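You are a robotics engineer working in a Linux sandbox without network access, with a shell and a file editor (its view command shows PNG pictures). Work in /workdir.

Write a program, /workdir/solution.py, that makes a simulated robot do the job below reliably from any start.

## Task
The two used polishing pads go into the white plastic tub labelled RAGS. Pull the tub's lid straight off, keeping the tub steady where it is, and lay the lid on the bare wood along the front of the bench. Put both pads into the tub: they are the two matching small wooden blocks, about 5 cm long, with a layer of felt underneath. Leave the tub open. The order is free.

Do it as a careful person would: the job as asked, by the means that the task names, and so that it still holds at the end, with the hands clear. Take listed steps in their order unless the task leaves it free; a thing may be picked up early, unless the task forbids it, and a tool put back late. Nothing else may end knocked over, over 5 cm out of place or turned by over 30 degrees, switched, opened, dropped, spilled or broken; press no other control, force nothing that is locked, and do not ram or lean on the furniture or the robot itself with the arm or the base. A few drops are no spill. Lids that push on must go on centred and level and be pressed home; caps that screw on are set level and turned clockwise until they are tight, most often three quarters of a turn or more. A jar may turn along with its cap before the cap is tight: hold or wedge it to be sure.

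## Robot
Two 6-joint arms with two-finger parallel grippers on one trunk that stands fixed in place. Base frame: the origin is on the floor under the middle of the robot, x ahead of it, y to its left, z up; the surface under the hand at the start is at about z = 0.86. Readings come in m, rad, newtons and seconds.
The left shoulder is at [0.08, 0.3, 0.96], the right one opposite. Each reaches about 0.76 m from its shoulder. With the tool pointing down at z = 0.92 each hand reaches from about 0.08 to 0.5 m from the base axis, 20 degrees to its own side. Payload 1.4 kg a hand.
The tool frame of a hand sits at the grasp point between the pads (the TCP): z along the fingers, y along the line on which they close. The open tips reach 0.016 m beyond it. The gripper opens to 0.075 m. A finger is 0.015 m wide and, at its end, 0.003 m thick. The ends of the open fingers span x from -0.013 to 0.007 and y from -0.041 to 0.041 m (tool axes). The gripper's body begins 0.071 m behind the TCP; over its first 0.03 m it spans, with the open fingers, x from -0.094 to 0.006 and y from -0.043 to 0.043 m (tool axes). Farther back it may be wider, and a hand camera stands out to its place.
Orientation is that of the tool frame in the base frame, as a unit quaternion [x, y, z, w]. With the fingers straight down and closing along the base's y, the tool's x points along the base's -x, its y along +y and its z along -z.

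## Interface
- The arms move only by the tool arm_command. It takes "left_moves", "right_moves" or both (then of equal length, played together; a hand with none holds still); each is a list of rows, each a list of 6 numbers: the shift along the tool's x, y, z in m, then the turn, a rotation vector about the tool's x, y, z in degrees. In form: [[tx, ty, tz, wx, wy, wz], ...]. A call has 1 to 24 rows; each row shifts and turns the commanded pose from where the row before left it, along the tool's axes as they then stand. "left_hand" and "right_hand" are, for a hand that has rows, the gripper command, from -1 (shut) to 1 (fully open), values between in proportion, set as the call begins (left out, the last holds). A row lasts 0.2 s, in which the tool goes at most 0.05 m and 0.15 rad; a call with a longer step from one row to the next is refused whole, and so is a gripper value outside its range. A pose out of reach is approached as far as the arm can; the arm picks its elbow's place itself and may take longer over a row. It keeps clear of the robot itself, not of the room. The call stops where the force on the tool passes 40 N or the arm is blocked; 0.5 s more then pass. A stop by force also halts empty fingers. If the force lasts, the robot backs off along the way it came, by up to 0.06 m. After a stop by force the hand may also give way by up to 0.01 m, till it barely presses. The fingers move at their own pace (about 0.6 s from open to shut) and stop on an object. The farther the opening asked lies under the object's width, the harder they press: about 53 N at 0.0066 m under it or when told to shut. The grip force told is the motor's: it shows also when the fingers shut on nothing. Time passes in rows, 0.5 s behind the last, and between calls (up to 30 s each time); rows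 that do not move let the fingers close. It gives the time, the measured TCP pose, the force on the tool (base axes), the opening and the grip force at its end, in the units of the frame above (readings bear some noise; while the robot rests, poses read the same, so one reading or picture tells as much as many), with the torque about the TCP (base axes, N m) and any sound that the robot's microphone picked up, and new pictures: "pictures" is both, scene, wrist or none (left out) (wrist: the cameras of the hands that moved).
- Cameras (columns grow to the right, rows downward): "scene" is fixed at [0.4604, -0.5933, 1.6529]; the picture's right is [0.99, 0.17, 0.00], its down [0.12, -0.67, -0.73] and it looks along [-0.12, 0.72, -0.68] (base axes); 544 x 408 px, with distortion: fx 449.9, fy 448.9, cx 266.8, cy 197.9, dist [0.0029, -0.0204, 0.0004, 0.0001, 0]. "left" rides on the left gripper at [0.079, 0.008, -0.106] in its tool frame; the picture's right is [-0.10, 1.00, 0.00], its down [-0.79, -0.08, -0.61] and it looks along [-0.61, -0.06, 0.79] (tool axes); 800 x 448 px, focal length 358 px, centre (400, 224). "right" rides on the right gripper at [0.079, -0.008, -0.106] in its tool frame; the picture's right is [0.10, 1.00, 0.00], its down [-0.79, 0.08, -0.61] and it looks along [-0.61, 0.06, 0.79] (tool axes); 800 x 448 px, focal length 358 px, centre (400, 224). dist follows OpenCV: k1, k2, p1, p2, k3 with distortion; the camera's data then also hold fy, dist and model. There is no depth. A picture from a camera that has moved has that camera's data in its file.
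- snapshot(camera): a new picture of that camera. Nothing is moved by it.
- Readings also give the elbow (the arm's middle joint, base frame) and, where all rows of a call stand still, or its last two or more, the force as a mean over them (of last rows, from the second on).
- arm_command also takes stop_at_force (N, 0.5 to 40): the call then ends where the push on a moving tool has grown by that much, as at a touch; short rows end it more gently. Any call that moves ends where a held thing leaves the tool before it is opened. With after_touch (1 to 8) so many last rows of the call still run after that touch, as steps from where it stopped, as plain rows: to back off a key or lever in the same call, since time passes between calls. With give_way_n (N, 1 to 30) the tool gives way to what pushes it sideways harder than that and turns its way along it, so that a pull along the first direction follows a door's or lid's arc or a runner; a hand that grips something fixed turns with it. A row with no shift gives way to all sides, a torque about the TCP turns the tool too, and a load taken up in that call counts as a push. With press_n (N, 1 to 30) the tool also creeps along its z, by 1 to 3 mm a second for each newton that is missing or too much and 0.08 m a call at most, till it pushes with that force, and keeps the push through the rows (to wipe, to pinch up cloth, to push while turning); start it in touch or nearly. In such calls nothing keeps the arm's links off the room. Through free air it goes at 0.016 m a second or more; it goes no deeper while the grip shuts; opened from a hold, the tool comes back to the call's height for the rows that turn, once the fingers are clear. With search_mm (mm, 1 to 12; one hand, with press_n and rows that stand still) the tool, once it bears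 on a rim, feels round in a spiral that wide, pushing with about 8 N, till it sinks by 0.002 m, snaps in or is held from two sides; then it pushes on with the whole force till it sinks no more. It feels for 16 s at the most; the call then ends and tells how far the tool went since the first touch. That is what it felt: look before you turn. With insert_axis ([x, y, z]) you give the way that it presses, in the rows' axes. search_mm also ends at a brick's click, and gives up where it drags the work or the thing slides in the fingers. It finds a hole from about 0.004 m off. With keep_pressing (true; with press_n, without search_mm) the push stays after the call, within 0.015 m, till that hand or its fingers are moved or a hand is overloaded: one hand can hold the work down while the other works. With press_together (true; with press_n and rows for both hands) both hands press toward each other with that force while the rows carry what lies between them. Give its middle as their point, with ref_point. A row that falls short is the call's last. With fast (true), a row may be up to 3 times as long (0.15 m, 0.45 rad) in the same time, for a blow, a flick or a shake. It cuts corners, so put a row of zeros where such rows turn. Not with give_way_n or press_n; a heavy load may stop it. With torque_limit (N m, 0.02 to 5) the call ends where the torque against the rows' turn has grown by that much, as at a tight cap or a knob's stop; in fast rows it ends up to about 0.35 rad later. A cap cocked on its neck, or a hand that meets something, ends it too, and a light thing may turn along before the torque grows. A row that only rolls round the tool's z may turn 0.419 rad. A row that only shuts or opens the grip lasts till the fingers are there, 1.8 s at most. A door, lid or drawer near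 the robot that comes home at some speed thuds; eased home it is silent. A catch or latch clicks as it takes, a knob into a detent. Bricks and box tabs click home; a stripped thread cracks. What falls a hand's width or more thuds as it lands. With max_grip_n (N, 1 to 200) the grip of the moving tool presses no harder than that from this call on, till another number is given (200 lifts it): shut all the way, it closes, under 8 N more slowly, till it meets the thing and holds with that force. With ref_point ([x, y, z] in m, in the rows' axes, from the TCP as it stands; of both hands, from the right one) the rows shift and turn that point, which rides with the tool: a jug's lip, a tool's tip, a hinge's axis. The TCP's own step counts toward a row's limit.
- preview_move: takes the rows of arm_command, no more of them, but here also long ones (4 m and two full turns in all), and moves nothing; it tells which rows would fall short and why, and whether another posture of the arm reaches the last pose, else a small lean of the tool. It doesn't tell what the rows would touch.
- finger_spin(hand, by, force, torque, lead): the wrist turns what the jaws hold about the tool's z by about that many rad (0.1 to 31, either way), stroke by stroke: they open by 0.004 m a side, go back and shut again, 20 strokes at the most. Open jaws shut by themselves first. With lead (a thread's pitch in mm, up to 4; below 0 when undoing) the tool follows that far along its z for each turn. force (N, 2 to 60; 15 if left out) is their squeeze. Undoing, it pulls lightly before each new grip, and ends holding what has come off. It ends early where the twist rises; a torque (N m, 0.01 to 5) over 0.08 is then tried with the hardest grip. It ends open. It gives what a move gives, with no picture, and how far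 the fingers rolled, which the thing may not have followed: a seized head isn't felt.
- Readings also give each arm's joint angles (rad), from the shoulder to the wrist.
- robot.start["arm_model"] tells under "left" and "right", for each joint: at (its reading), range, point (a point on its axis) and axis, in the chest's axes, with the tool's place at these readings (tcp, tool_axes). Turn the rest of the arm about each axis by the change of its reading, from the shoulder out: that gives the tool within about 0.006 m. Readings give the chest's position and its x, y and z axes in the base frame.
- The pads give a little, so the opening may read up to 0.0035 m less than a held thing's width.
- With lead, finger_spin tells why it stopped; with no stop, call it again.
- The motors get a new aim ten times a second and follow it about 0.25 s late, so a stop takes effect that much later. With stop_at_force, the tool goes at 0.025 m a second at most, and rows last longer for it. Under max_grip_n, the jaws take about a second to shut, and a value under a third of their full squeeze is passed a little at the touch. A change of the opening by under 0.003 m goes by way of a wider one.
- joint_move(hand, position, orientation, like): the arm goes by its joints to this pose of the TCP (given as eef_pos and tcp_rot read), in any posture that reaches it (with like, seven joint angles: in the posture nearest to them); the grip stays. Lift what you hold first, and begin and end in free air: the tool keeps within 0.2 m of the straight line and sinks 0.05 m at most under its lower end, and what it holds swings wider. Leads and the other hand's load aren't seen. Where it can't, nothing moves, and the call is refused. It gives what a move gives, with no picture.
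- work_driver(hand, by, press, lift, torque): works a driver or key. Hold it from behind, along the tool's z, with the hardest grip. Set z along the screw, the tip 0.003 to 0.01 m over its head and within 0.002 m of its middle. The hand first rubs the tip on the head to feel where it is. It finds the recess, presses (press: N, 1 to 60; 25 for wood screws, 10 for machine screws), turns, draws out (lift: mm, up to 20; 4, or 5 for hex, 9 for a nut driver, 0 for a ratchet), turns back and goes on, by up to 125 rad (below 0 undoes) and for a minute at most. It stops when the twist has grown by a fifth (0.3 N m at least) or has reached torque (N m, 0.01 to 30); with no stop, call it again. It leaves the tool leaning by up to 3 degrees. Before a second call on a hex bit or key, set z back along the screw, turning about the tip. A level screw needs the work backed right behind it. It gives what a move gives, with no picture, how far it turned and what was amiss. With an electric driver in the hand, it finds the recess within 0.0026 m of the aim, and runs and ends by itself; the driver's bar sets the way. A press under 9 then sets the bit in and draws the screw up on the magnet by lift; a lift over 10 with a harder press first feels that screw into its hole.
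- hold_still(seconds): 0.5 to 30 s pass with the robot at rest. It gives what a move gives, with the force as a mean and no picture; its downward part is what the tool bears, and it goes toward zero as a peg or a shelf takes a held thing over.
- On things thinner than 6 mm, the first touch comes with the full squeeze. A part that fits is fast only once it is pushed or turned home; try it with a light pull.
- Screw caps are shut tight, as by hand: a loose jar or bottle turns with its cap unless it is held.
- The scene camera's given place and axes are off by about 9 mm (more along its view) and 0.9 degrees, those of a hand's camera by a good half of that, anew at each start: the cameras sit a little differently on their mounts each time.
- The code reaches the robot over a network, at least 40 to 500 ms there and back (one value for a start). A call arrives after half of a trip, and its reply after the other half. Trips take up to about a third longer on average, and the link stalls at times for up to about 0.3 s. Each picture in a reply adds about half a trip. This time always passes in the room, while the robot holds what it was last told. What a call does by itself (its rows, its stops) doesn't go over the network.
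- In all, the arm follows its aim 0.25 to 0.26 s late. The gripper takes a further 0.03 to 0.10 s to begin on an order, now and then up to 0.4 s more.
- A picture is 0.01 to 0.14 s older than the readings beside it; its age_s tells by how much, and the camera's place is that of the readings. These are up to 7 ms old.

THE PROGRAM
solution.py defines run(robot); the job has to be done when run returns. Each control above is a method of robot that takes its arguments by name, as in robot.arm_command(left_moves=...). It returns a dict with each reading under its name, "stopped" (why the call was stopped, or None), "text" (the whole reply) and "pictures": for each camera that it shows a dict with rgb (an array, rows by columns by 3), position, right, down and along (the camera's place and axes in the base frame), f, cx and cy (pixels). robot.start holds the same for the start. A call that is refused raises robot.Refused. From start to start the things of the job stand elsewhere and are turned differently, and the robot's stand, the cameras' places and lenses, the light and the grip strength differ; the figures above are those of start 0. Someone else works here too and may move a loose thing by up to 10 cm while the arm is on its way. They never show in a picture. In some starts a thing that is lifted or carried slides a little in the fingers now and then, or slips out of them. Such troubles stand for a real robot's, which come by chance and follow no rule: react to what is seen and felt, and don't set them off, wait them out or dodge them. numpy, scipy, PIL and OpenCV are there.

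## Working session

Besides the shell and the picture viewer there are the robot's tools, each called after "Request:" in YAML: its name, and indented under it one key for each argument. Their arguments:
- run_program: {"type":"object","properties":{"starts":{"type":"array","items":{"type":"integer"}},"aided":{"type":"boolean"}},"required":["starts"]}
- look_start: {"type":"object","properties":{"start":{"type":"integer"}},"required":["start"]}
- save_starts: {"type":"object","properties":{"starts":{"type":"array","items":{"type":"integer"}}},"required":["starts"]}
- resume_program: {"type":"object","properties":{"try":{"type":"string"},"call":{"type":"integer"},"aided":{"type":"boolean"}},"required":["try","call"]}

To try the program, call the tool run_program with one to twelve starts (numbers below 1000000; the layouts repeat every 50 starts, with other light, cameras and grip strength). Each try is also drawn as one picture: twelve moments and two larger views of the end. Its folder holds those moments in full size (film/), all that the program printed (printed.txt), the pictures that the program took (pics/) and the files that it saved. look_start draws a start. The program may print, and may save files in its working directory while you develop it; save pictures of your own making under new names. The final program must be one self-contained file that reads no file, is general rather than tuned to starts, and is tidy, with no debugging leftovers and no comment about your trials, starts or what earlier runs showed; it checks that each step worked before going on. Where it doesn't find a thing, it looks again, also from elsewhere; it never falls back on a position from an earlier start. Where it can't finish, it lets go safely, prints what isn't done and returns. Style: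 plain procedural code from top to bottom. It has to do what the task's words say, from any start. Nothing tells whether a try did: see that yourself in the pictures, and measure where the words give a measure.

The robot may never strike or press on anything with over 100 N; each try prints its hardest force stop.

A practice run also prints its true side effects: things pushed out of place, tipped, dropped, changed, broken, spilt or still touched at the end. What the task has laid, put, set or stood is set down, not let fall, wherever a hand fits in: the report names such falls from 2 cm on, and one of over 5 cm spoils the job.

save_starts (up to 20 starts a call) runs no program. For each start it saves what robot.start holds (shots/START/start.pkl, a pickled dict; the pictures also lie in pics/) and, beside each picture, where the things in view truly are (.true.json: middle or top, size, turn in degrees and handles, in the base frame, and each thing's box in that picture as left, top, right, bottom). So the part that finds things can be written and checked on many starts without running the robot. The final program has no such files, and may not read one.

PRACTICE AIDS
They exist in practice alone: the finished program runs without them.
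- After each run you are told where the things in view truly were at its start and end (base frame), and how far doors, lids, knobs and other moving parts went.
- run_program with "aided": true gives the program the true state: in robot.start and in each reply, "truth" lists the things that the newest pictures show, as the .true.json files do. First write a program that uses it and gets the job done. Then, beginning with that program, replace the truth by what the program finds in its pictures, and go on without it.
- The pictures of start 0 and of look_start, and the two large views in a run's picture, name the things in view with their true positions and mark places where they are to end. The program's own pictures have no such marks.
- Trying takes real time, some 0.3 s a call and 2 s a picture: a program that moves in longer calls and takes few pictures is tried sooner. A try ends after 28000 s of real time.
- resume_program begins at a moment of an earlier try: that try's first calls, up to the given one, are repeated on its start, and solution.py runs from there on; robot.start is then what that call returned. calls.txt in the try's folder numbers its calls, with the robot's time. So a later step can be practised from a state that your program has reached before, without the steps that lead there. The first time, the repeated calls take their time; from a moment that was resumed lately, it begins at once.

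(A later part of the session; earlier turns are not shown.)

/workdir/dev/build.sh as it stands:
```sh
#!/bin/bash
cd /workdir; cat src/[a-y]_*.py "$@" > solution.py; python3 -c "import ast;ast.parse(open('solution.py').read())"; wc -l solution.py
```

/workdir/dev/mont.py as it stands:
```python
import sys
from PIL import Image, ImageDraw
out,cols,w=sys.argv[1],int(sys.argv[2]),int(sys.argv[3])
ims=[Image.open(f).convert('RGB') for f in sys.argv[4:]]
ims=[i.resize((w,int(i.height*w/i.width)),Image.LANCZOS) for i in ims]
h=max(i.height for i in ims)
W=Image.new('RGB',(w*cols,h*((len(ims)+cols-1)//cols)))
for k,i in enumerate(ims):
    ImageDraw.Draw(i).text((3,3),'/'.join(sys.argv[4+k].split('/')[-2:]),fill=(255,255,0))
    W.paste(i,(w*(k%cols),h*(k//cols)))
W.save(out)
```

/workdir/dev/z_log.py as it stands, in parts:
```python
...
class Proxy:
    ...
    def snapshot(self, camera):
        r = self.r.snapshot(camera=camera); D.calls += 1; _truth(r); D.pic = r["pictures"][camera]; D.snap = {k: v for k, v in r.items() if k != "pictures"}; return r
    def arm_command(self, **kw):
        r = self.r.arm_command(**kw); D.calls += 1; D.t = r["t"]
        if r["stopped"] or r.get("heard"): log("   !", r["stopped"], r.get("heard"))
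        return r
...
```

```bash
cd /workdir; cut -c1-260 runs/029_start1/log.txt
```

```text
[1 t=0]   v01 search shut_tub_edges [0.51, 0.29, 0.27] [0.503 0.079 0.437]
[2 t=3] look_for_tub
[5 t=8]   v02 search shut_tub_edges [0.51, 0.28, 0.28] [0.503 0.079 0.437]
[5 t=8] look_for_pads
[7 t=13]   v03 sight right shut_tub_edges score 0.53 at [0.496 0.084 0.479] vs truth [-8. 14.] 1deg dz 4.1 tilt 3.1 (0.7s)
[7 t=13]   v03 pads 2: 0.49[-0.  6. -2.] 0.45[0. 6. 5.] 0.26FALSE[ 0.47 -0.07  1.53] 0.23[ 7.  6. 62.]
[7 t=13]   plan 2.89 right {'right': (115, 'skew', -25, 'pitch', -0.07, 'roll', -1, 'shift', -0.014, 'half', 0.047), 'left': (-65, 'skew', 6, 'pitch', -0.0, 'roll', -1, 'shift', 0.014, 'half', 0.047)}
[7 t=13] brace_tub
[11 t=27]   v04 sight left shut_tub_edges score 0.47 at [0.484 0.07  0.436] vs truth [-20.   0.] -1deg dz -6.0 tilt 3.0 (0.7s)
[12 t=27]   v05 sight right shut_tub_edges score 0.47 at [0.504 0.071 0.487] vs truth [0. 1.] 2deg dz -5.6 tilt 5.4 (0.6s)
[15 t=33]   v06 sight left shut_tub_edges score 0.57 at [0.491 0.071 0.434] vs truth [-13.   1.] -1deg dz -7.3 tilt 2.7 (0.3s)
[16 t=33]   v07 sight right shut_tub_edges score 0.53 at [0.499 0.081 0.416] vs truth [-5. 11.] -2deg dz -13.2 tilt 5.9 (0.3s)
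[21 t=42]   after brace_tub ite tub:[0.507, 0.072, 0.935]y-152t0 tub lid:[0.507, 0.072, 1.014]y-152t0 oil pad:[0.55, -0.181, 0.874]y-114t0 wax pad:[0.471, -0.132, 0.874]y111t0 w [0.0075, 0.0085]
[21 t=42] loosen_lid
[22 t=45]   press {'left': array([ 0.5, -0.3,  0.3]), 'right': array([-1.2,  1.2,  0.9])} {'left': array([-1.,  3., -2.]), 'right': array([ 4., -3., -3.])}
[23 t=46]   grip right 0.008 -> 0.0085 0.2 true tcp [0.533 0.016 0.998]
[24 t=48]   press {'left': array([ 0.3, -0.6,  0.2]), 'right': array([-1.9,  2.7,  1.3])} {'left': array([-1.,  5., -1.]), 'right': array([ 5., -5., -2.])}
[25 t=49]   grip right 0.014 -> 0.0135 0.0 true tcp [0.531 0.017 1.   ]
[26 t=50]    ! None pop
[26 t=50]   grip right 0.019 -> 0.0185 0.0 true tcp [0.531 0.017 0.999]
[27 t=52]   press {'left': array([1.1, 0.6, 1. ]), 'right': array([-1.2,  0.6,  0.7])} {'left': array([-0.,  2., -0.]), 'right': array([-1., -1., -1.])}
[28 t=54]   press {'left': array([1. , 1.5, 3.7]), 'right': array([ 0.9, -1. ,  4.1])} {'left': array([-1.,  1.,  0.]), 'right': array([ 0.,  0., -1.])}
[29 t=54]   after loosen_lid ite tub:[0.508, 0.073, 0.935]y-154t0 tub lid:[0.507, 0.073, 1.016]y-154t2 oil pad:[0.55, -0.181, 0.874]y-114t0 wax pad:[0.471, -0.132, 0.874]y111t0 w [0.0075, 0.0185]
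[29 t=54] lift_lid
[36 t=65]   grip right 0 -> 0.0055 59.3 true tcp [0.533 0.018 1.014]
[41 t=73]   grip right 0.026 -> 0.0255 0.0 true tcp [ 0.543 -0.003  1.012]
[44 t=78]   grip right 0 -> 0.006 59.5 true tcp [0.535 0.013 1.015]
[46 t=80]   after lift_lid ite tub:[0.509, 0.073, 0.935]y-152t0 tub lid:[0.515, 0.055, 1.037]y-152t2 oil pad:[0.55, -0.181, 0.874]y-114t0 wax pad:[0.471, -0.132, 0.874]y111t0 w [0.0075, 0.006]
[46 t=80] lay_lid right
[48 t=87]   lay at [ 0.501 -0.34   0.   ] strip 0.501
[51 t=96]   grip right 0.026 -> 0.026 0.0 true tcp [ 0.468 -0.345  0.91 ]
[55 t=102]   after lay_lid ite tub:[0.509, 0.073, 0.935]y-152t0 tub lid:[0.505, -0.344, 0.863]y95t0 oil pad:[0.55, -0.181, 0.874]y-114t0 wax pad:[0.471, -0.132, 0.874]y111t0 w [0.0075, 0.026]
[55 t=102] look_for_tub
[57 t=106]   v08 search open_tub_edges [0.47, 0.31, 0.29] [0.5   0.073 0.441]
[57 t=106] look_for_pads
[59 t=111]   v09 sight right open_tub_edges score 0.56 at [0.501 0.087 0.52 ] vs truth [-8. 14.] 2deg dz -5.7 tilt 1.8 (0.6s)
[59 t=111]   v09 pads 2: 0.47[-19.   1.  -3.] 0.43[-20.  -2.  -3.] 0.27[-31.  -8.  87.] 0.19FALSE[0.48 0.19 1.26]
[59 t=111] pick_pad
[61 t=117]   v10 pads 1: 0.40[4. 6. 5.] 0.24[5. 1. 7.] 0.20[ 2. 14.  1.] 0.16FALSE[ 0.44 -0.09  1.67]
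[61 t=117]   v10 sight right pad_edges score 0.41 at [ 0.47  -0.125  1.987] vs truth [-1.  7.] 3deg dz -2.0 tilt 3.6 (0.2s)
[63 t=122]   v11 pads 1: 0.41[14. 12.  5.] 0.19[24. -4.  1.] 0.19FALSE[ 0.47 -0.07  0.06] 0.13FALSE[ 0.5  -0.07  1.41]
[63 t=122]   v11 sight right pad_edges score 0.46 at [ 0.476 -0.124  2.007] vs truth [5. 8.] 4deg dz 0.4 tilt 3.2 (0.2s)
[67 t=131]   grip right 0 -> 0.0 40.2 true tcp [ 0.474 -0.125  0.883]
[67 t=131]   SETBACK in pick_pad the pad is not in the right hand
[68 t=131]   after pick_pad ite tub:[0.509, 0.073, 0.935]y-152t0 tub lid:[0.505, -0.344, 0.863]y95t0 oil pad:[0.55, -0.181, 0.874]y-114t0 wax pad:[0.419, -0.123, 0.874]y109t0 w [0.0075, 0.0]
[68 t=131] look_for_tub
[71 t=136]   v12 search open_tub_edges [0.47, 0.29, 0.27] [0.5   0.073 0.44 ]
[71 t=136] look_for_pads
[73 t=141]   v13 sight right open_tub_edges score 0.55 at [0.501 0.086 0.518] vs truth [-8. 13.] 2deg dz -5.4 tilt 1.8 (0.6s)
[73 t=141]   v13 pads 2: 0.50[-19.   3.  -1.] 0.44[-18.  -3.  -3.] 0.21FALSE[ 0.37 -0.08  0.04] 0.20FALSE[0.48 0.19 1.25]
[73 t=141] pick_pad
[75 t=147]   v14 pads 1: 0.41[ 4. 10.  7.] 0.23[ 1. 15.  7.] 0.15[-6. 39.  7.] 0.14[43. 10. -9.]
[75 t=147]   v14 sight right pad_edges score 0.46 at [ 0.422 -0.115  1.993] vs truth [3. 8.] 5deg dz 4.6 tilt 1.7 (0.2s)
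[80 t=157]   grip right 0 -> 0.0312 59.0 true tcp [ 0.42  -0.116  0.885]
[82 t=159]   after pick_pad ite tub:[0.509, 0.073, 0.935]y-152t0 tub lid:[0.505, -0.344, 0.863]y95t0 oil pad:[0.55, -0.181, 0.874]y-114t0 wax pad:[0.413, -0.125, 0.921]y105t6 w [0.0075, 0.0312]
[82 t=159] stow_pad right
[84 t=164]   v15 sight right open_tub_edges score 0.67 at [0.506 0.084 0.522] vs truth [-3. 11.] 2deg dz -9.2 tilt 2.9 (0.4s)
[89 t=176]    ! None thud
[89 t=176]   grip right 0.044 -> 0.0442 0.0 true tcp [0.498 0.081 1.02 ]
[91 t=178]   after stow_pad ite tub:[0.513, 0.075, 0.935]y-152t0 tub lid:[0.505, -0.344, 0.863]y95t0 oil pad:[0.55, -0.181, 0.874]y-114t0 wax pad:[0.494, 0.075, 0.878]y-34t180 w [0.0075, 0.0442]
[91 t=178] look_for_tub
[93 t=183]   v16 search open_tub_edges [0.48, 0.32, 0.29] [0.503 0.075 0.445]
[93 t=183] look_for_pads
[95 t=188]   v17 sight right open_tub_edges score 0.57 at [0.504 0.089 0.522] vs truth [-9. 14.] 2deg dz -5.9 tilt 1.9 (0.6s)
[95 t=188]   v17 pads 1: 0.42[-21.  -1.   5.] 0.21[-23.  -2.  54.] 0.18[ 16. -22.  54.] 0.16FALSE[ 0.56 -0.    1.21]
[95 t=188] pick_pad
[97 t=193]   v18 pads 1: 0.39[6. 5. 5.] 0.35[ 8. 11.  4.] 0.28[5. 0. 2.] 0.17FALSE[ 0.47 -0.14  1.66]
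[97 t=193]   v18 sight right pad_edges score 0.40 at [ 0.554 -0.179  1.211] vs truth [4. 2.] 3deg dz -5.7 tilt 1.3 (0.2s)
[100 t=201]   grip right 0 -> 0.0315 59.0 true tcp [ 0.55  -0.18   0.882]
[102 t=203]   after pick_pad ite tub:[0.513, 0.075, 0.935]y-152t0 tub lid:[0.505, -0.344, 0.863]y95t0 oil pad:[0.544, -0.181, 0.93]y-114t0 wax pad:[0.494, 0.075, 0.878]y-34t180 w [0.0075, 0.0315]
[102 t=203] stow_pad right
[104 t=207]   v19 sight right open_tub_edges score 0.55 at [0.508 0.082 0.527] vs truth [-5.  7.] 2deg dz -7.7 tilt 2.1 (0.4s)
[107 t=216]   grip right 0.044 -> 0.0445 0.1 true tcp [0.502 0.08  1.009]
[109 t=218]   after stow_pad ite tub:[0.513, 0.074, 0.935]y-152t0 tub lid:[0.505, -0.344, 0.863]y95t0 oil pad:[0.552, 0.077, 0.89]y-89t90 wax pad:[0.494, 0.075, 0.878]y-34t180 w [0.0075, 0.0445]
[109 t=218] look_for_tub
[111 t=223]   v20 search open_tub_edges [0.48, 0.29, 0.26] [0.503 0.074 0.444]
[111 t=223] end ite tub:[0.513, 0.074, 0.935]y-152t0 tub lid:[0.505, -0.344, 0.863]y95t0 oil pad:[0.552, 0.077, 0.89]y-89t90 wax pad:[0.494, 0.075, 0.878]y-34t180
```

```bash
cd /workdir; cut -c1-260 runs/029_start2/log.txt | tail -42; echo ======; cut -c1-260 runs/029_start10/log.txt | tail -42
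```

```text
[26 t=50]   grip right 0.014 -> 0.0134 0.0 true tcp [ 0.573 -0.018  0.998]
[27 t=51]    ! None pop
[27 t=51]   grip right 0.019 -> 0.0187 0.1 true tcp [ 0.573 -0.018  0.998]
[28 t=53]   press {'left': array([ 1.4, -0.4,  0.3]), 'right': array([-1.4,  0.9,  1.8])} {'left': array([ 1.,  2., -0.]), 'right': array([-2., -3., -1.])}
[29 t=55]   press {'left': array([1.8, 0.9, 2.8]), 'right': array([ 0.3, -0.9,  2. ])} {'left': array([0., 1., 0.]), 'right': array([-3., -1., -0.])}
[30 t=55]   after loosen_lid ite tub:[0.568, 0.068, 0.935]y93t0 tub lid:[0.568, 0.067, 1.016]y94t1 oil pad:[0.597, -0.25, 0.874]y-179t0 wax pad:[0.414, -0.122, 0.874]y-165t0 w [0.0082, 0.0187]
[30 t=55] lift_lid
[36 t=64]   grip right 0 -> 0.0055 57.6 true tcp [ 0.575 -0.015  1.019]
[41 t=71]   grip right 0.026 -> 0.0264 0.1 true tcp [ 0.577 -0.038  1.021]
[44 t=76]   grip right 0 -> 0.006 57.6 true tcp [ 0.575 -0.02   1.019]
[46 t=77]   after lift_lid ite tub:[0.568, 0.067, 0.935]y93t0 tub lid:[0.566, 0.06, 1.034]y94t3 oil pad:[0.597, -0.25, 0.874]y-179t0 wax pad:[0.414, -0.122, 0.874]y-165t0 w [0.0082, 0.006]
[46 t=77] lay_lid right
[49 t=86]   lay at [0.513 0.28  0.8  ] strip 0.513
[53 t=100]   grip right 0.026 -> 0.0259 0.2 true tcp [0.478 0.251 0.929]
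[57 t=106]   after lay_lid ite tub:[0.568, 0.067, 0.935]y93t0 tub lid:[0.513, 0.294, 0.863]y48t0 oil pad:[0.597, -0.25, 0.874]y-179t0 wax pad:[0.414, -0.122, 0.874]y-165t0 w [0.0082, 0.0259]
[57 t=106] look_for_tub
[60 t=114]   v08 search open_tub_edges [0.52, 0.34, 0.32] [0.569 0.064 1.571]
[60 t=114] look_for_pads
[62 t=118]   v09 sight right open_tub_edges score 0.58 at [0.568 0.063 1.613] vs truth [-0. -4.] -1deg dz 15.7 tilt 1.5 (0.6s)
[62 t=118]   v09 pads 2: 0.58[-4.  3. -3.] 0.50[-14.  -5.  -4.] 0.47[-11.  -6.  -1.] 0.21[-16.  36. -12.]
[62 t=118] pick_pad
[64 t=122]   v10 pads 1: 0.49[-11.  -9.  -1.] 0.26[-3. -6. -2.] 0.22[-18.  24. -10.] 0.20FALSE[ 0.36 -0.1   1.88]
[64 t=122]   v10 sight right pad_edges score 0.50 at [ 0.411 -0.126  0.281] vs truth [-3. -4.] 1deg dz 9.2 tilt 1.6 (0.2s)
[69 t=132]   grip right 0 -> 0.0 44.1 true tcp [ 0.411 -0.127  0.89 ]
[69 t=132]   SETBACK in pick_pad the pad is not in the right hand
[70 t=132]   after pick_pad ite tub:[0.568, 0.067, 0.935]y93t0 tub lid:[0.513, 0.294, 0.863]y48t0 oil pad:[0.597, -0.25, 0.874]y-179t0 wax pad:[0.476, -0.198, 0.874]y-164t0 w [0.0082, 0.0]
[70 t=132] look_for_tub
[73 t=137]   v11 search open_tub_edges [0.51, 0.35, 0.32] [0.569 0.064 1.571]
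[73 t=137] look_for_pads
[75 t=142]   v12 sight right open_tub_edges score 0.58 at [0.576 0.071 1.595] vs truth [8. 4.] -2deg dz 7.1 tilt 3.4 (0.6s)
[75 t=142]   v12 pads 2: 0.49[-16.  -6.  -2.] 0.49[-17.  -6.  -4.] 0.48[-12.  -4.   2.] 0.23[-14.  28. -16.]
[75 t=142] pick_pad
[77 t=146]   v13 pads 1: 0.56[-14.  -2.  -1.] 0.15[-15.   1. -49.] 0.14FALSE[ 0.54 -0.21  1.67]
[77 t=146]   v13 sight right pad_edges score 0.57 at [ 0.599 -0.251  0.007] vs truth [ 2. -1.] -1deg dz 13.7 tilt 0.7 (0.2s)
[82 t=156]   grip right 0 -> 0.0312 57.9 true tcp [ 0.599 -0.251  0.887]
[84 t=158]   after pick_pad ite tub:[0.568, 0.067, 0.935]y93t0 tub lid:[0.513, 0.294, 0.863]y48t0 oil pad:[0.585, -0.251, 0.914]y-180t2 wax pad:[0.476, -0.198, 0.874]y-164t0 w [0.0082, 0.0312]
[84 t=158] stow_pad right
[86 t=162]   v14 sight right open_tub_edges score 0.70 at [0.57  0.065 1.629] vs truth [ 2. -2.] 0deg dz 5.5 tilt 2.5 (0.5s)
[91 t=172]    ! None thud
[91 t=172]   SETBACK in stow_pad a pose was out of reach
[92 t=172]   after stow_pad ite tub:[0.569, 0.069, 0.935]y93t0 tub lid:[0.513, 0.294, 0.863]y48t0 oil pad:[0.569, 0.046, 0.878]y-110t180 wax pad:[0.476, -0.198, 0.874]y-164t0 w [0.0082, 0.0442]
[92 t=172] end ite tub:[0.569, 0.069, 0.935]y93t0 tub lid:[0.513, 0.294, 0.863]y48t0 oil pad:[0.569, 0.046, 0.878]y-110t180 wax pad:[0.476, -0.198, 0.874]y-164t0
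======
[57 t=94] pick_pad
[61 t=105]   v10 pads 2: 0.42FALSE[ 0.6  -0.18  2.49] 0.32FALSE[ 0.57 -0.17  0.21] 0.31FALSE[ 0.57 -0.17  0.15] 0.26FALSE[ 0.56 -0.18  1.47]
[61 t=105]   v10 sight left pad_edges score 0.32 at [ 0.574 -0.182  0.21 ] vs truth [ 50. -64.] -42deg dz -5.3 tilt 2.2 (0.2s)
[63 t=108]   v11 pads 2: 0.38FALSE[ 0.59 -0.2   0.7 ] 0.31FALSE[ 0.57 -0.21  0.16] 0.31FALSE[ 0.57 -0.23  1.61] 0.29FALSE[ 0.61 -0.21  0.99]
[63 t=108]   v11 sight left pad_edges score 0.41 at [ 0.57  -0.176  0.71 ] vs truth [ 46. -58.] -13deg dz -7.4 tilt 1.5 (0.2s)
[68 t=116]   grip left 0 -> 0.0 37.5 true tcp [ 0.57  -0.158  0.887]
[68 t=116]   SETBACK in pick_pad the pad is not in the left hand
[69 t=116]   after pick_pad ite tub:[0.53, 0.228, 0.935]y104t0 tub lid:[0.522, 0.045, 0.863]y13t0 oil pad:[0.608, -0.077, 0.874]y-95t0 wax pad:[0.524, -0.118, 0.874]y-126t0 w [0.0, 0.0083]
[69 t=116] look_for_tub
[73 t=124]   v12 search open_tub_edges [0.52, 0.29, 0.28] [0.543 0.228 1.849]
[73 t=124] look_for_pads
[75 t=128]   v13 sight right open_tub_edges score 0.63 at [0.524 0.229 1.821] vs truth [-6.  1.] 0deg dz 6.6 tilt 3.6 (0.5s)
[75 t=128]   v13 pads 2: 0.47[29. -1.  2.] 0.45[24.  2.  3.] 0.25FALSE[0.59 0.13 1.62] 0.22FALSE[ 0.7  -0.46  0.01]
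[75 t=128] pick_pad
[79 t=139]   v14 pads 1: 0.41FALSE[ 0.57 -0.17  0.9 ] 0.41FALSE[ 0.59 -0.16  2.51] 0.39FALSE[ 0.59 -0.16  2.59] 0.31FALSE[ 0.56 -0.15  1.62]
[79 t=139]   v14 sight left pad_edges score 0.43 at [ 0.565 -0.156  0.916] vs truth [ 45. -43.] -6deg dz -6.7 tilt 1.7 (0.2s)
[81 t=141]   v15 pads 3: 0.39FALSE[ 0.59 -0.17  0.9 ] 0.38FALSE[ 0.59 -0.17  0.9 ] 0.38FALSE[ 0.62 -0.18  2.55] 0.29FALSE[ 0.56 -0.19  1.83]
[81 t=141]   v15 sight left pad_edges score 0.36 at [ 0.599 -0.175  0.905] vs truth [ -9. -98.] -33deg dz 3.0 tilt 0.3 (0.2s)
[83 t=144]   v16 pads 1: 0.42FALSE[ 0.55 -0.15  0.98] 0.37FALSE[ 0.56 -0.14  2.54] 0.26FALSE[ 0.65 -0.11  0.57] 0.23FALSE[ 0.65 -0.13  0.69]
[83 t=144]   v16 sight left pad_edges score 0.42 at [ 0.526 -0.13   0.977] vs truth [  6. -17.] -2deg dz -12.8 tilt 0.6 (0.2s)
[88 t=152]   grip left 0 -> 0.0512 52.0 true tcp [ 0.523 -0.127  0.886]
[90 t=153]   after pick_pad ite tub:[0.53, 0.228, 0.935]y104t0 tub lid:[0.522, 0.045, 0.863]y13t0 oil pad:[0.608, -0.077, 0.874]y-95t0 wax pad:[0.508, -0.1, 0.921]y-122t1 w [0.0512, 0.0083]
[90 t=153] stow_pad left
[92 t=157]   v17 sight left open_tub_edges score 0.61 at [0.529 0.224 1.806] vs truth [-1. -4.] -1deg dz -6.8 tilt 4.3 (0.5s)
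[96 t=168]    ! None thud
[96 t=168]   grip left 0.064 -> 0.064 0.0 true tcp [0.525 0.223 1.006]
[98 t=169]   after stow_pad ite tub:[0.532, 0.229, 0.935]y103t0 tub lid:[0.522, 0.045, 0.863]y13t0 oil pad:[0.608, -0.077, 0.874]y-95t0 wax pad:[0.517, 0.25, 0.878]y-112t0 w [0.064, 0.0083]
[98 t=169] look_for_tub
[100 t=172]   v18 search open_tub_edges [0.52, 0.29, 0.28] [0.544 0.229 1.846]
[100 t=172] look_for_pads
[102 t=176]   v19 sight right open_tub_edges score 0.63 at [0.525 0.23  1.838] vs truth [-7.  1.] 2deg dz 7.4 tilt 3.5 (0.5s)
[102 t=176]   v19 pads 1: 0.43[19. -0.  3.] 0.22FALSE[ 0.69 -0.48  0.14] 0.19FALSE[0.48 0.1  3.1 ] 0.19FALSE[ 0.62 -0.02  2.57]
[102 t=176] pick_pad
[104 t=180]   v20 pads 1: 0.41[-17.  -7.   0.] 0.33[ -5. -15. -84.] 0.17[ -5. -18. -28.]
[104 t=180]   v20 sight right pad_edges score 0.43 at [ 0.614 -0.083  1.5  ] vs truth [ 6. -6.] 1deg dz 7.1 tilt 2.9 (0.2s)
[109 t=188]   grip right 0 -> 0.0512 53.2 true tcp [ 0.612 -0.083  0.884]
[111 t=189]   after pick_pad ite tub:[0.532, 0.229, 0.935]y103t0 tub lid:[0.522, 0.045, 0.863]y13t0 oil pad:[0.605, -0.076, 0.946]y-95t3 wax pad:[0.517, 0.25, 0.878]y-112t0 w [0.064, 0.0512]
[111 t=189] stow_pad right
[113 t=192]   v21 sight right open_tub_edges score 0.27 at [0.552 0.243 1.839] vs truth [20. 14.] 2deg dz -16.9 tilt 2.7 (0.4s)
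[113 t=192]   SETBACK in stow_pad the right camera does not show the tub where it was expected
[114 t=192]   after stow_pad ite tub:[0.532, 0.229, 0.935]y103t0 tub lid:[0.522, 0.045, 0.863]y13t0 oil pad:[0.419, 0.07, 1.051]y-61t13 wax pad:[0.517, 0.25, 0.878]y-112t0 w [0.064, 0.051]
[114 t=192] end ite tub:[0.532, 0.229, 0.935]y103t0 tub lid:[0.522, 0.045, 0.863]y13t0 oil pad:[0.419, 0.07, 1.051]y-61t13 wax pad:[0.517, 0.25, 0.878]y-112t0
```

```bash
cd /workdir; cd runs/029_start10; python3 ../../dev/mont.py /workdir/m.png 2 700 v10.png v14.png v16.png v21.png; cut -c1-250 ../029_start6/log.txt | head -75
```

```text
[1 t=0]   v01 search shut_tub_edges [0.62, 0.3, 0.28] [ 0.55  -0.077  0.181]
[2 t=2] look_for_tub
[5 t=8]   v02 search shut_tub_edges [0.63, 0.31, 0.3] [ 0.55  -0.077  0.181]
[5 t=8] look_for_pads
[7 t=12]   v03 sight right shut_tub_edges score 0.54 at [ 0.541 -0.053  0.196] vs truth [-5.  9.] 1deg dz 11.1 tilt 0.6 (0.7s)
[7 t=12]   v03 pads 2: 0.41[  5. -16.   1.] 0.40[  5. -16.   2.] 0.25FALSE[0.52 0.11 1.62] 0.22FALSE[0.57 0.09 1.61]
[7 t=12]   plan 0.24 left {'left': (-80, 'skew', 5, 'pitch', -0.1, 'roll', -1, 'shift', 0.0, 'half', 0.047), 'right': (100, 'skew', -36, 'pitch', -0.0, 'roll', 1, 'shift', -0.0, 'half', 0.047)}
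[7 t=12] brace_tub
[10 t=24]   v04 sight left shut_tub_edges score 0.53 at [ 0.546 -0.062  0.164] vs truth [-0. -0.] -1deg dz -1.7 tilt 2.0 (0.7s)
[11 t=24]   v05 sight right shut_tub_edges score 0.59 at [ 0.542 -0.06   0.201] vs truth [-4.  2.] 2deg dz 3.4 tilt 1.9 (0.8s)
[14 t=30]   v06 sight left shut_tub_edges score 0.49 at [ 0.546 -0.063  0.161] vs truth [ 0. -1.] -1deg dz -2.3 tilt 2.2 (0.3s)
[15 t=30]   v07 sight right shut_tub_edges score 0.63 at [ 0.545 -0.063  0.194] vs truth [-1. -1.] 1deg dz 2.4 tilt 1.9 (0.3s)
[20 t=38]   after brace_tub ite tub:[0.548, -0.062, 0.935]y12t0 tub lid:[0.548, -0.062, 1.014]y12t0 oil pad:[0.52, -0.186, 0.874]y-160t0 wax pad:[0.413, -0.148, 0.874]y69t0 w [0.0076, 0.0084]
[20 t=38] loosen_lid
[21 t=40]   press {'left': array([-0.2, -0.6,  0.5]), 'right': array([-0.7,  1.5,  0.6])} {'left': array([-0.,  4., -1.]), 'right': array([ 0., -4., -1.])}
[22 t=41]   grip left 0.008 -> 0.0074 0.0 true tcp [0.536 0.004 0.998]
[23 t=42]   press {'left': array([-0.8, -1.4,  0.7]), 'right': array([-0.8,  2.4,  0.6])} {'left': array([-2.,  5., -1.]), 'right': array([ 2., -6., -1.])}
[24 t=44]   grip left 0.014 -> 0.0144 0.1 true tcp [0.536 0.003 1.   ]
[25 t=45]   grip left 0.019 -> 0.0192 0.2 true tcp [0.536 0.004 1.   ]
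[26 t=46]   grip left 0.025 -> 0.0253 0.2 true tcp [0.535 0.004 0.999]
[27 t=48]   press {'left': array([-0.8,  0.2,  1.2]), 'right': array([0.9, 1.1, 1.1])} {'left': array([-2.,  2., -0.]), 'right': array([-2., -2., -1.])}
[28 t=50]   grip left 0.008 -> 0.0085 0.4 true tcp [0.536 0.005 0.999]
[29 t=51]   press {'left': array([-1.8, -1.9,  1.6]), 'right': array([-1. ,  3.4,  0.7])} {'left': array([-2.,  8., -1.]), 'right': array([ 1., -8.,  2.])}
[30 t=52]   grip left 0.014 -> 0.0141 0.1 true tcp [0.535 0.003 1.002]
[31 t=54]   grip left 0.019 -> 0.019 0.0 true tcp [0.535 0.003 1.002]
[32 t=55]   grip left 0.025 -> 0.0251 0.0 true tcp [0.535 0.003 1.003]
[33 t=57]   press {'left': array([-0.5,  0.1,  5.4]), 'right': array([1.4, 0.7, 1.8])} {'left': array([-2.,  2., -0.]), 'right': array([ 2., -2., -0.])}
[34 t=58]   grip left 0.008 -> 0.0083 0.0 true tcp [0.537 0.004 1.001]
[35 t=60]   press {'left': array([-1.7, -2.6,  1.2]), 'right': array([-2.2,  4.3,  1.7])} {'left': array([ 1., 10., -2.]), 'right': array([  2., -12.,   2.])}
[36 t=61]   grip left 0.014 -> 0.0139 0.1 true tcp [0.535 0.002 1.001]
[37 t=62]   grip left 0.019 -> 0.0188 0.0 true tcp [0.535 0.002 1.002]
[38 t=64]   grip left 0.025 -> 0.0246 0.1 true tcp [0.535 0.002 1.003]
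[39 t=65]   press {'left': array([-0.8, -0. ,  5.4]), 'right': array([0.6, 0.8, 2.1])} {'left': array([-2.,  3., -0.]), 'right': array([-3., -2., -1.])}
[40 t=67]   grip left 0.008 -> 0.0076 0.1 true tcp [0.536 0.005 1.002]
[41 t=68]   press {'left': array([-2.3, -2.8,  0.6]), 'right': array([-2.4,  5.6,  2.3])} {'left': array([-1., 13., -1.]), 'right': array([  2., -14.,   3.])}
[42 t=70]   grip left 0.014 -> 0.0141 0.0 true tcp [0.534 0.002 1.   ]
[43 t=71]   grip left 0.019 -> 0.0189 0.2 true tcp [0.534 0.002 1.001]
[44 t=72]   grip left 0.025 -> 0.0246 0.0 true tcp [0.534 0.002 1.003]
[45 t=74]   press {'left': array([-1.3,  0.8,  5.2]), 'right': array([0.6, 1.2, 3.4])} {'left': array([-2.,  2.,  0.]), 'right': array([-0., -3., -1.])}
[46 t=76]   press {'left': array([-1. ,  1.3,  5.4]), 'right': array([1.7, 0.5, 6.1])} {'left': array([-3.,  1.,  0.]), 'right': array([-3., -1., -1.])}
[46 t=76]   SETBACK in loosen_lid the lid has not come loose
[47 t=76]   after loosen_lid ite tub:[0.548, -0.062, 0.935]y14t1 tub lid:[0.548, -0.062, 1.014]y14t1 oil pad:[0.52, -0.186, 0.874]y-160t0 wax pad:[0.413, -0.148, 0.874]y69t0 w [0.0249, 0.0084]
[47 t=76] look_for_tub
[52 t=88]   v08 search shut_tub_edges [0.64, 0.31, 0.3] [ 0.546 -0.064  0.217]
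[52 t=88] look_for_pads
[54 t=92]   v09 sight right shut_tub_edges score 0.57 at [ 0.542 -0.057  0.253] vs truth [-6.  7.] 1deg dz -5.3 tilt 2.0 (0.5s)
[54 t=92]   v09 pads 2: 0.42[-6.  2.  0.] 0.38[-3.  2.  4.] 0.27FALSE[0.53 0.12 1.62] 0.22FALSE[0.57 0.09 1.43]
[54 t=92]   plan 1.36 left {'left': (-78, 'skew', 5, 'pitch', -0.1, 'roll', -1, 'shift', 0.014, 'half', 0.047), 'right': (102, 'skew', -36, 'pitch', -0.0, 'roll', 1, 'shift', -0.014, 'half', 0.047)}
[54 t=92] brace_tub
[57 t=104]   v10 sight left shut_tub_edges score 0.50 at [ 0.549 -0.069  0.246] vs truth [ 1. -5.] 1deg dz -3.3 tilt 1.8 (0.6s)
[58 t=104]   v11 sight right shut_tub_edges score 0.56 at [ 0.544 -0.064  0.251] vs truth [-4.  0.] 1deg dz 3.5 tilt 2.0 (0.7s)
[61 t=110]   v12 sight left shut_tub_edges score 0.52 at [ 0.548 -0.065  0.216] vs truth [ 0. -1.] -1deg dz -1.9 tilt 2.1 (0.3s)
[62 t=110]   v13 sight right shut_tub_edges score 0.61 at [ 0.545 -0.065  0.248] vs truth [-3. -1.] 1deg dz 2.2 tilt 2.0 (0.3s)
[67 t=117]   after brace_tub ite tub:[0.549, -0.065, 0.935]y13t0 tub lid:[0.549, -0.066, 1.014]y13t0 oil pad:[0.52, -0.186, 0.874]y-160t0 wax pad:[0.413, -0.148, 0.874]y69t0 w [0.0077, 0.0084]
[67 t=117] loosen_lid
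[68 t=119]   press {'left': array([-0.4, -0.3,  0.7]), 'right': array([-1.3,  0.8,  1. ])} {'left': array([ 4.,  2., -2.]), 'right': array([-1., -3.,  1.])}
[69 t=120]   grip left 0.008 -> 0.0077 0.1 true tcp [0.549 0.001 0.998]
[70 t=122]   press {'left': array([-1.3, -1.1,  0.9]), 'right': array([-1.9,  1.9,  0.2])} {'left': array([ 2.,  4., -2.]), 'right': array([ 2., -5.,  0.])}
[71 t=124]   grip left 0.014 -> 0.0137 0.0 true tcp [0.548 0.    0.999]
[72 t=125]   grip left 0.019 -> 0.0186 0.0 true tcp [0.548 0.001 1.   ]
[73 t=126]   grip left 0.025 -> 0.0245 0.0 true tcp [0.548 0.001 1.001]
[74 t=128]   press {'left': array([-1.4,  0.5,  3.9]), 'right': array([-0.5,  0. ,  1.6])} {'left': array([ 3.,  1., -1.]), 'right': array([-2., -3., -0.])}
[75 t=130]   grip left 0.008 -> 0.007 0.1 true tcp [0.548 0.002 1.   ]
[76 t=131]   press {'left': array([-2.3, -1.7,  3.5]), 'right': array([-2.4,  3.1,  1.3])} {'left': array([ 2.,  7., -1.]), 'right': array([ 1., -8.,  2.])}
[77 t=132]   grip left 0.014 -> 0.0139 0.0 true tcp [ 0.547 -0.     1.002]
[78 t=134]   grip left 0.019 -> 0.0188 0.0 true tcp [0.547 0.    1.003]
[79 t=135]   grip left 0.025 -> 0.0246 0.1 true tcp [0.547 0.    1.005]
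[80 t=137]   press {'left': array([-1.9,  0.3,  7.3]), 'right': array([-0.3,  0.1,  2.9])} {'left': array([ 1.,  1., -1.]), 'right': array([ 1., -1., -1.])}
[81 t=138]   grip left 0.008 -> 0.0074 0.2 true tcp [0.548 0.001 1.004]
[82 t=140]   press {'left': array([-3.4, -2.6,  7.7]), 'right': array([-3.1,  3.9,  2.1])} {'left': array([-0., 11., -0.]), 'right': array([  5., -12.,   2.])}
[83 t=142]   grip left 0.014 -> 0.0141 0.1 true tcp [ 0.546 -0.001  1.006]
[84 t=143]   grip left 0.019 -> 0.0188 0.0 true tcp [ 0.546 -0.001  1.008]
[85 t=144]   grip left 0.025 -> 0.0246 0.0 true tcp [ 0.546 -0.001  1.01 ]
[86 t=146]   press {'left': array([-2.5,  0.7, 12.2]), 'right': array([-0.3,  0.3,  3.7])} {'left': array([-3.,  1.,  2.]), 'right': array([-2., -1., -0.])}
[87 t=148]   press {'left': array([-1.3,  2.7, 11.6]), 'right': array([ 0.4, -1.1,  4.1])} {'left': array([ 1., -0., -1.]), 'right': array([ 1.,  0., -0.])}
```

View /workdir/m.png

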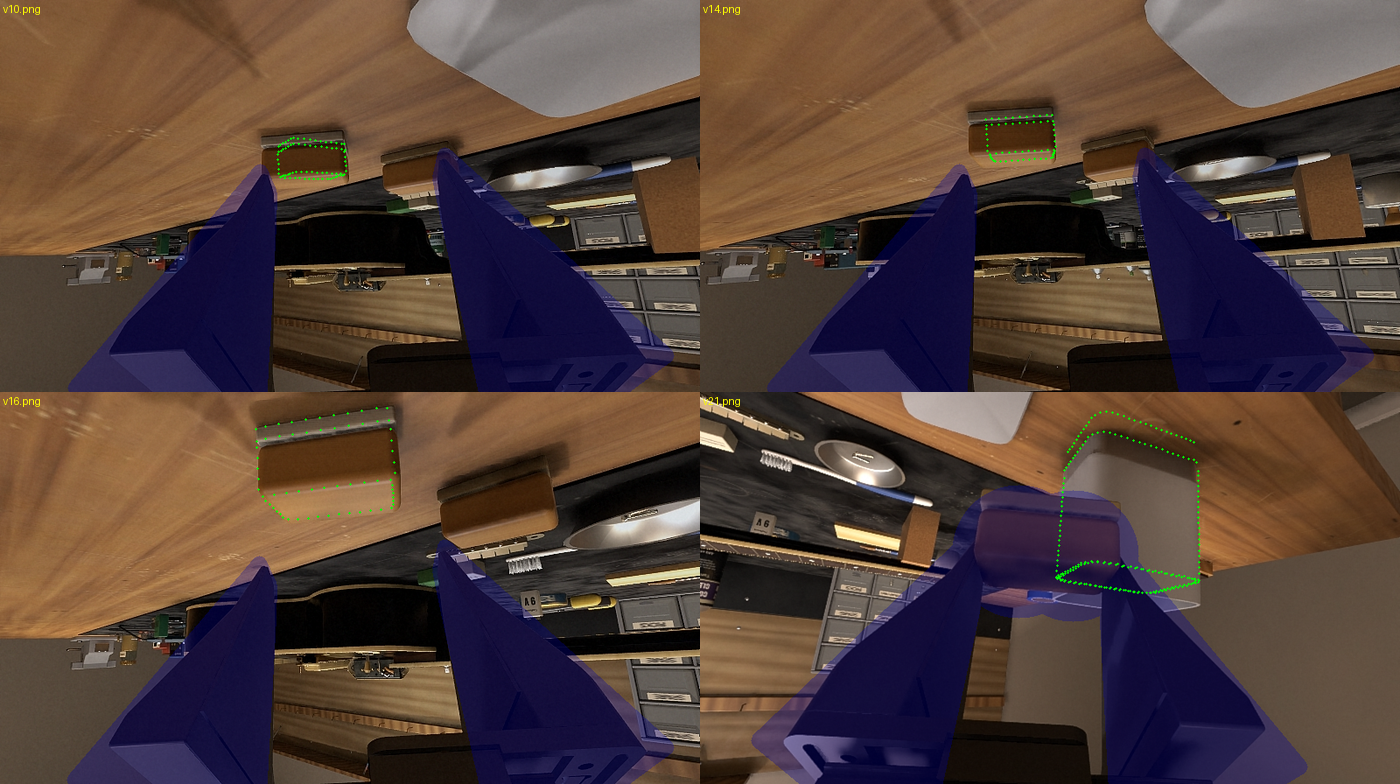

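```bash
cd /workdir; cut -c1-230 runs/029_start6/log.txt | tail -n +76 | grep -v "grip \|press " | head -60; sed -n 1,60p dev/off.py
```

```text
[87 t=148]   SETBACK in loosen_lid the fingers are sliding on the tub's walls
[88 t=148]   after loosen_lid ite tub:[0.549, -0.066, 0.935]y17t0 tub lid:[0.55, -0.068, 1.014]y16t0 oil pad:[0.52, -0.186, 0.874]y-160t0 wax pad:[0.413, -0.148, 0.874]y69t0 w [0.0248, 0.0084]
[88 t=148] look_for_tub
[93 t=160]   v14 search shut_tub_edges [0.62, 0.36, 0.31] [ 0.548 -0.068  0.292]
[93 t=160] look_for_pads
[95 t=164]   v15 sight right shut_tub_edges score 0.52 at [ 0.539 -0.058  0.351] vs truth [-10.   8.] 3deg dz -1.6 tilt 1.0 (0.6s)
[95 t=164]   v15 pads 2: 0.46[-3.  1.  2.] 0.38[-5.  0. -0.] 0.25FALSE[0.6  0.06 1.4 ] 0.22FALSE[0.6  0.11 1.39]
[95 t=164]   plan 2.37 left {'left': (-73, 'skew', 0, 'pitch', -0.1, 'roll', -1, 'shift', 0.014, 'half', 0.047), 'right': (107, 'skew', -36, 'pitch', 0.1, 'roll', 1, 'shift', -0.014, 'half', 0.047)}
[95 t=164] brace_tub
[98 t=176]   v16 sight left shut_tub_edges score 0.48 at [ 0.548 -0.068  0.259] vs truth [-1. -2.] -2deg dz -1.6 tilt 1.4 (0.7s)
[99 t=176]   v17 sight right shut_tub_edges score 0.54 at [ 0.544 -0.065  0.318] vs truth [-5.  1.] 1deg dz -0.0 tilt 1.9 (0.7s)
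[102 t=181]   v18 sight left shut_tub_edges score 0.48 at [ 0.547 -0.066  0.243] vs truth [-2. -0.] -3deg dz -2.6 tilt 1.6 (0.3s)
[103 t=181]   v19 sight right shut_tub_edges score 0.58 at [ 0.545 -0.067  0.316] vs truth [-4. -1.] 1deg dz 0.4 tilt 2.1 (0.3s)
[108 t=188]   after brace_tub ite tub:[0.55, -0.065, 0.935]y17t0 tub lid:[0.55, -0.067, 1.014]y17t0 oil pad:[0.52, -0.186, 0.874]y-160t0 wax pad:[0.413, -0.148, 0.874]y69t0 w [0.0077, 0.0084]
[108 t=188] loosen_lid
[128 t=217]   SETBACK in loosen_lid the fingers are sliding on the tub's walls
[129 t=217]   after loosen_lid ite tub:[0.551, -0.064, 0.935]y15t0 tub lid:[0.551, -0.066, 1.014]y15t0 oil pad:[0.52, -0.186, 0.874]y-160t0 wax pad:[0.413, -0.148, 0.874]y69t0 w [0.0255, 0.0083]
[129 t=217] look_for_tub
[134 t=230]   v20 search shut_tub_edges [0.62, 0.34, 0.3] [ 0.548 -0.065  0.244]
[134 t=230] look_for_pads
[136 t=234]   v21 sight right shut_tub_edges score 0.55 at [ 0.54  -0.057  0.33 ] vs truth [-11.   8.] 4deg dz -2.9 tilt 1.0 (0.6s)
[136 t=234]   v21 pads 2: 0.41[-8.  6.  1.] 0.39[-9.  3. -0.] 0.23FALSE[0.53 0.11 1.41] 0.23FALSE[0.6  0.1  1.39]
[136 t=234]   plan 3.34 left {'left': (-76, 'skew', 5, 'pitch', -0.1, 'roll', -1, 'shift', 0.014, 'half', 0.047), 'right': (104, 'skew', -36, 'pitch', -0.0, 'roll', 1, 'shift', -0.014, 'half', 0.047)}
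[136 t=234] brace_tub
[139 t=246]   v22 sight left shut_tub_edges score 0.32 at [ 0.583 -0.089  0.259] vs truth [ 32. -24.] -0deg dz -8.3 tilt 1.6 (0.7s)
[139 t=246]   SETBACK in brace_tub the left camera does not show the tub where it was expected
[140 t=246]   after brace_tub ite tub:[0.551, -0.065, 0.935]y15t0 tub lid:[0.552, -0.066, 1.014]y15t0 oil pad:[0.52, -0.186, 0.874]y-160t0 wax pad:[0.413, -0.148, 0.874]y69t0 w [0.009, 0.0084]
[140 t=246] look_for_tub
[143 t=257]   v23 search shut_tub_edges [0.62, 0.34, 0.31] [ 0.548 -0.065  0.244]
[143 t=257] look_for_pads
[145 t=261]   v24 sight right shut_tub_edges score 0.54 at [ 0.539 -0.057  0.327] vs truth [-12.   8.] 4deg dz -3.9 tilt 1.1 (0.5s)
[145 t=261]   v24 pads 2: 0.44[-8.  6.  1.] 0.40[-13.   2.  -1.] 0.24FALSE[0.57 0.08 1.42] 0.23FALSE[0.53 0.11 1.42]
[145 t=261]   plan 3.34 left {'left': (-76, 'skew', 5, 'pitch', -0.1, 'roll', -1, 'shift', 0.014, 'half', 0.047), 'right': (104, 'skew', -36, 'pitch', -0.0, 'roll', 1, 'shift', -0.014, 'half', 0.047)}
[145 t=261] brace_tub
[148 t=273]   v25 sight left shut_tub_edges score 0.48 at [ 0.55  -0.066  0.239] vs truth [-1. -1.] -1deg dz -2.1 tilt 1.7 (0.7s)
[149 t=273]   v26 sight right shut_tub_edges score 0.62 at [ 0.547 -0.064  0.283] vs truth [-4.  1.] 1deg dz 3.2 tilt 2.1 (0.8s)
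[152 t=278]   v27 sight left shut_tub_edges score 0.48 at [ 0.552 -0.067  0.229] vs truth [ 1. -2.] -2deg dz -4.0 tilt 2.1 (0.3s)
[153 t=278]   v28 sight right shut_tub_edges score 0.62 at [ 0.549 -0.066  0.286] vs truth [-2. -1.] 1deg dz 2.3 tilt 2.2 (0.4s)
[158 t=286]   after brace_tub ite tub:[0.554, -0.067, 0.935]y17t0 tub lid:[0.555, -0.069, 1.014]y16t0 oil pad:[0.52, -0.186, 0.874]y-160t0 wax pad:[0.413, -0.148, 0.874]y69t0 w [0.009, 0.0083]
[158 t=286] loosen_lid
[184 t=323]   SETBACK in loosen_lid the lid has not come loose
[185 t=323]   after loosen_lid ite tub:[0.554, -0.068, 0.935]y19t0 tub lid:[0.555, -0.069, 1.014]y18t0 oil pad:[0.52, -0.186, 0.874]y-160t0 wax pad:[0.413, -0.148, 0.874]y69t0 w [0.0253, 0.0084]
[185 t=323] look_for_tub
[190 t=336]   v29 search shut_tub_edges [0.61, 0.36, 0.34] [ 0.551 -0.068  0.317]
[190 t=336] look_for_pads
[192 t=340]   v30 sight right shut_tub_edges score 0.53 at [ 0.549 -0.058  0.384] vs truth [-5. 10.] 3deg dz -5.0 tilt 2.1 (0.5s)
[192 t=340]   v30 pads 2: 0.45[-8.  2.  2.] 0.43[-10.   1.  -1.] 0.27FALSE[0.53 0.11 1.48] 0.24FALSE[0.6  0.06 1.41]
[192 t=340]   plan 4.35 left {'left': (-72, 'skew', 0, 'pitch', -0.1, 'roll', -1, 'shift', 0.014, 'half', 0.047), 'right': (108, 'skew', -42, 'pitch', -0.0, 'roll', 1, 'shift', -0.014, 'half', 0.047)}
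[192 t=340] brace_tub
[195 t=352]   v31 sight left shut_tub_edges score 0.47 at [ 0.553 -0.07   0.286] vs truth [-1. -2.] -3deg dz -1.7 tilt 1.3 (0.6s)
[196 t=352]   v32 sight right shut_tub_edges score 0.59 at [ 0.55  -0.067  0.345] vs truth [-4.  1.] 1deg dz 3.1 tilt 2.0 (0.8s)
[199 t=357]   v33 sight left shut_tub_edges score 0.50 at [ 0.554 -0.072  0.29 ] vs truth [ 0. -4.] -2deg dz -5.0 tilt 2.2 (0.3s)
[200 t=357]   v34 sight right shut_tub_edges score 0.63 at [ 0.551 -0.068  0.349] vs truth [-3. -0.] 1deg dz 2.4 tilt 2.2 (0.3s)
[205 t=365]   after brace_tub ite tub:[0.556, -0.069, 0.935]y19t0 tub lid:[0.557, -0.07, 1.014]y19t0 oil pad:[0.52, -0.186, 0.874]y-160t0 wax pad:[0.413, -0.148, 0.874]y69t0 w [0.0087, 0.0084]
[205 t=365] loosen_lid
[225 t=394]   SETBACK in loosen_lid the fingers are sliding on the tub's walls
[226 t=394]   after loosen_lid ite tub:[0.556, -0.068, 0.935]y18t0 tub lid:[0.556, -0.07, 1.014]y18t0 oil pad:[0.52, -0.186, 0.874]y-160t0 wax pad:[0.413, -0.148, 0.874]y69t0 w [0.0253, 0.0083]
[226 t=394] look_for_tub
[231 t=406]   v35 search shut_tub_edges [0.61, 0.35, 0.29] [ 0.553 -0.07   0.302]
[231 t=406] look_for_pads
import glob,pickle,json,time,os,sys
for f in sorted(glob.glob('/workdir/src/[a-y]_*.py')): exec(compile(open(f).read(),f,'exec'))
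from PIL import Image
np.set_printoptions(precision=3,suppress=True,linewidth=170)
def shot(n):
    st=pickle.load(open(f'/workdir/shots/{n}/start.pkl','rb'));T={}
    for c in ['scene','left','right']:
        for t in json.load(open(f'/workdir/shots/{n}/pics/000_{c}.true.json'))['things']: T.setdefault(t['name'],t)
    return st,{k:np.r_[v['centre'][:2],np.radians(v['yaw'])] for k,v in T.items() if 'yaw' in v and 'centre' in v}
def overlay(pic,view,fits,edges,k=1):
    im=pic['rgb'].copy();m=view.hidden>0;im[m]=(im[m]*0.7+[0,0,50]).astype(np.uint8);im=cv2.resize(im,None,fx=k,fy=k,interpolation=cv2.INTER_CUBIC)
    for i,cam in enumerate(fits):
        if not isinstance(cam,tuple): cam=camera_at(view,cam)
        for u in project(view,edges(cam[0])[0],cam): cv2.circle(im,tuple(int(round((v+0.5)*k-0.5)) for v in np.clip(u,-999,9999)),1 if k>1 or im.shape[1]>600 else 0,[(0,255,0),(0,255,255),(255,0,255)][min(i,2)],-1)
    return im
def grid(ims,cols,out='/workdir/m.png'):
    ims=list(ims);h=max(i.shape[0] for i in ims);w=max(i.shape[1] for i in ims)
    W=np.zeros((h*((len(ims)+cols-1)//cols),w*cols,3),np.uint8)
    for k,i in enumerate(ims): W[h*(k//cols):h*(k//cols)+i.shape[0],w*(k%cols):w*(k%cols)+i.shape[1]]=i
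    Image.fromarray(W).save(out)
def diff(a,b): return np.r_[(a[:2]-b[:2])*1000,np.degrees(wrap(a[2]-b[2],np.pi))].round(0)
def load_view(path):
    d=pickle.load(open(path,'rb'));s=SimpleNamespace(**d['s'])
    s.robot=SimpleNamespace(snapshot=lambda camera:{'pictures':{camera:d['pic']}})
    T={k:np.r_[v['centre'][:2],np.radians(v['yaw'])] for k,v in d['truth'].items() if 'yaw' in v and 'centre' in v}
    return s,take_view(s,d['camera'],d['target']),d,T
```

```bash
cd /workdir; ls runs/029_start6/film | head -20; sed -n 18,32p runs/029_start6/calls.txt | cut -c1-200; ls dev; cat > dev/z_peek.py <<'EOF'


# ======== peek add-on: resume and take pictures
import pickle
from PIL import Image
def run(robot):
    for i, cam in enumerate(("left", "right", "scene")):
        Image.fromarray(robot.snapshot(camera=cam)["pictures"][cam]["rgb"]).save(f"peek_{cam}.png")
    pickle.dump({k: v for k, v in robot.start.items() if k != "pictures"}, open("peek.pkl", "wb"))
EOF
dev/build.sh dev/z_peek.py
```

```text
00_0s.png
01_30s.png
02_61s.png
03_99s.png
04_133s.png
05_171s.png
06_210s.png
07_257s.png
08_336s.png
09_394s.png
10_436s.png
11_465s.png
18 36.2 s arm_command
19 37.6 s arm_command
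20 37.8 s snapshot
21 39.6 s arm_command
22 40.7 s arm_command
23 42.5 s arm_command
24 43.8 s arm_command
25 45.2 s arm_command
26 46.4 s arm_command
27 48.2 s arm_command
28 49.5 s arm_command
29 51.3 s arm_command
30 52.4 s arm_command
31 53.6 s arm_command
32 54.9 s arm_command
build.sh
e1.py
e10.py
e11.py
e12.py
e13.py
e14.py
e15.py
e16.py
e17.py
e18.py
e19.py
e2.py
e20.py
e21.py
e3.py
e4.py
e5.py
e6.py
e7.py
e8.py
e9.py
ex.py
fit.py
geo.py
kin.py
lib.py
mk.sh
mont.py
mv.py
off.py
t1.py
t10.py
t11.py
t12.py
t13.py
t14.py
t15.py
t16.py
t17.py
t18.py
t19.py
t2.py
t20.py
t21.py
t22.py
t23.py
t24.py
t25.py
t26.py
t27.py
t3.py
t4.py
t5.py
t6.py
t7.py
t8.py
t9.py
vis.py
z_exp1.py
z_log.py
z_truthpads.py
1283 solution.py
```

```bash
cd /workdir; cat > dev/z_peek.py <<'EOF'


# ======== peek add-on: resume and take pictures
import pickle
from PIL import Image
def run(robot):
    for i, w in enumerate((None, 0.014, 0.019, 0.025)):
        if w:
            r = robot.arm_command(left_moves=[[0.0] * 6] * 2, left_hand=2 * w / 0.075 - 1)
            print(w, r["left_gripper_width"], r["left_grip_force"], r["left_wrist_force"], r.get("heard"))
        for cam in ("left", "scene"):
            Image.fromarray(robot.snapshot(camera=cam)["pictures"][cam]["rgb"]).save(f"peek_{cam}{i}.png")
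EOF
dev/build.sh dev/z_peek.py
```

```text
1286 solution.py
```

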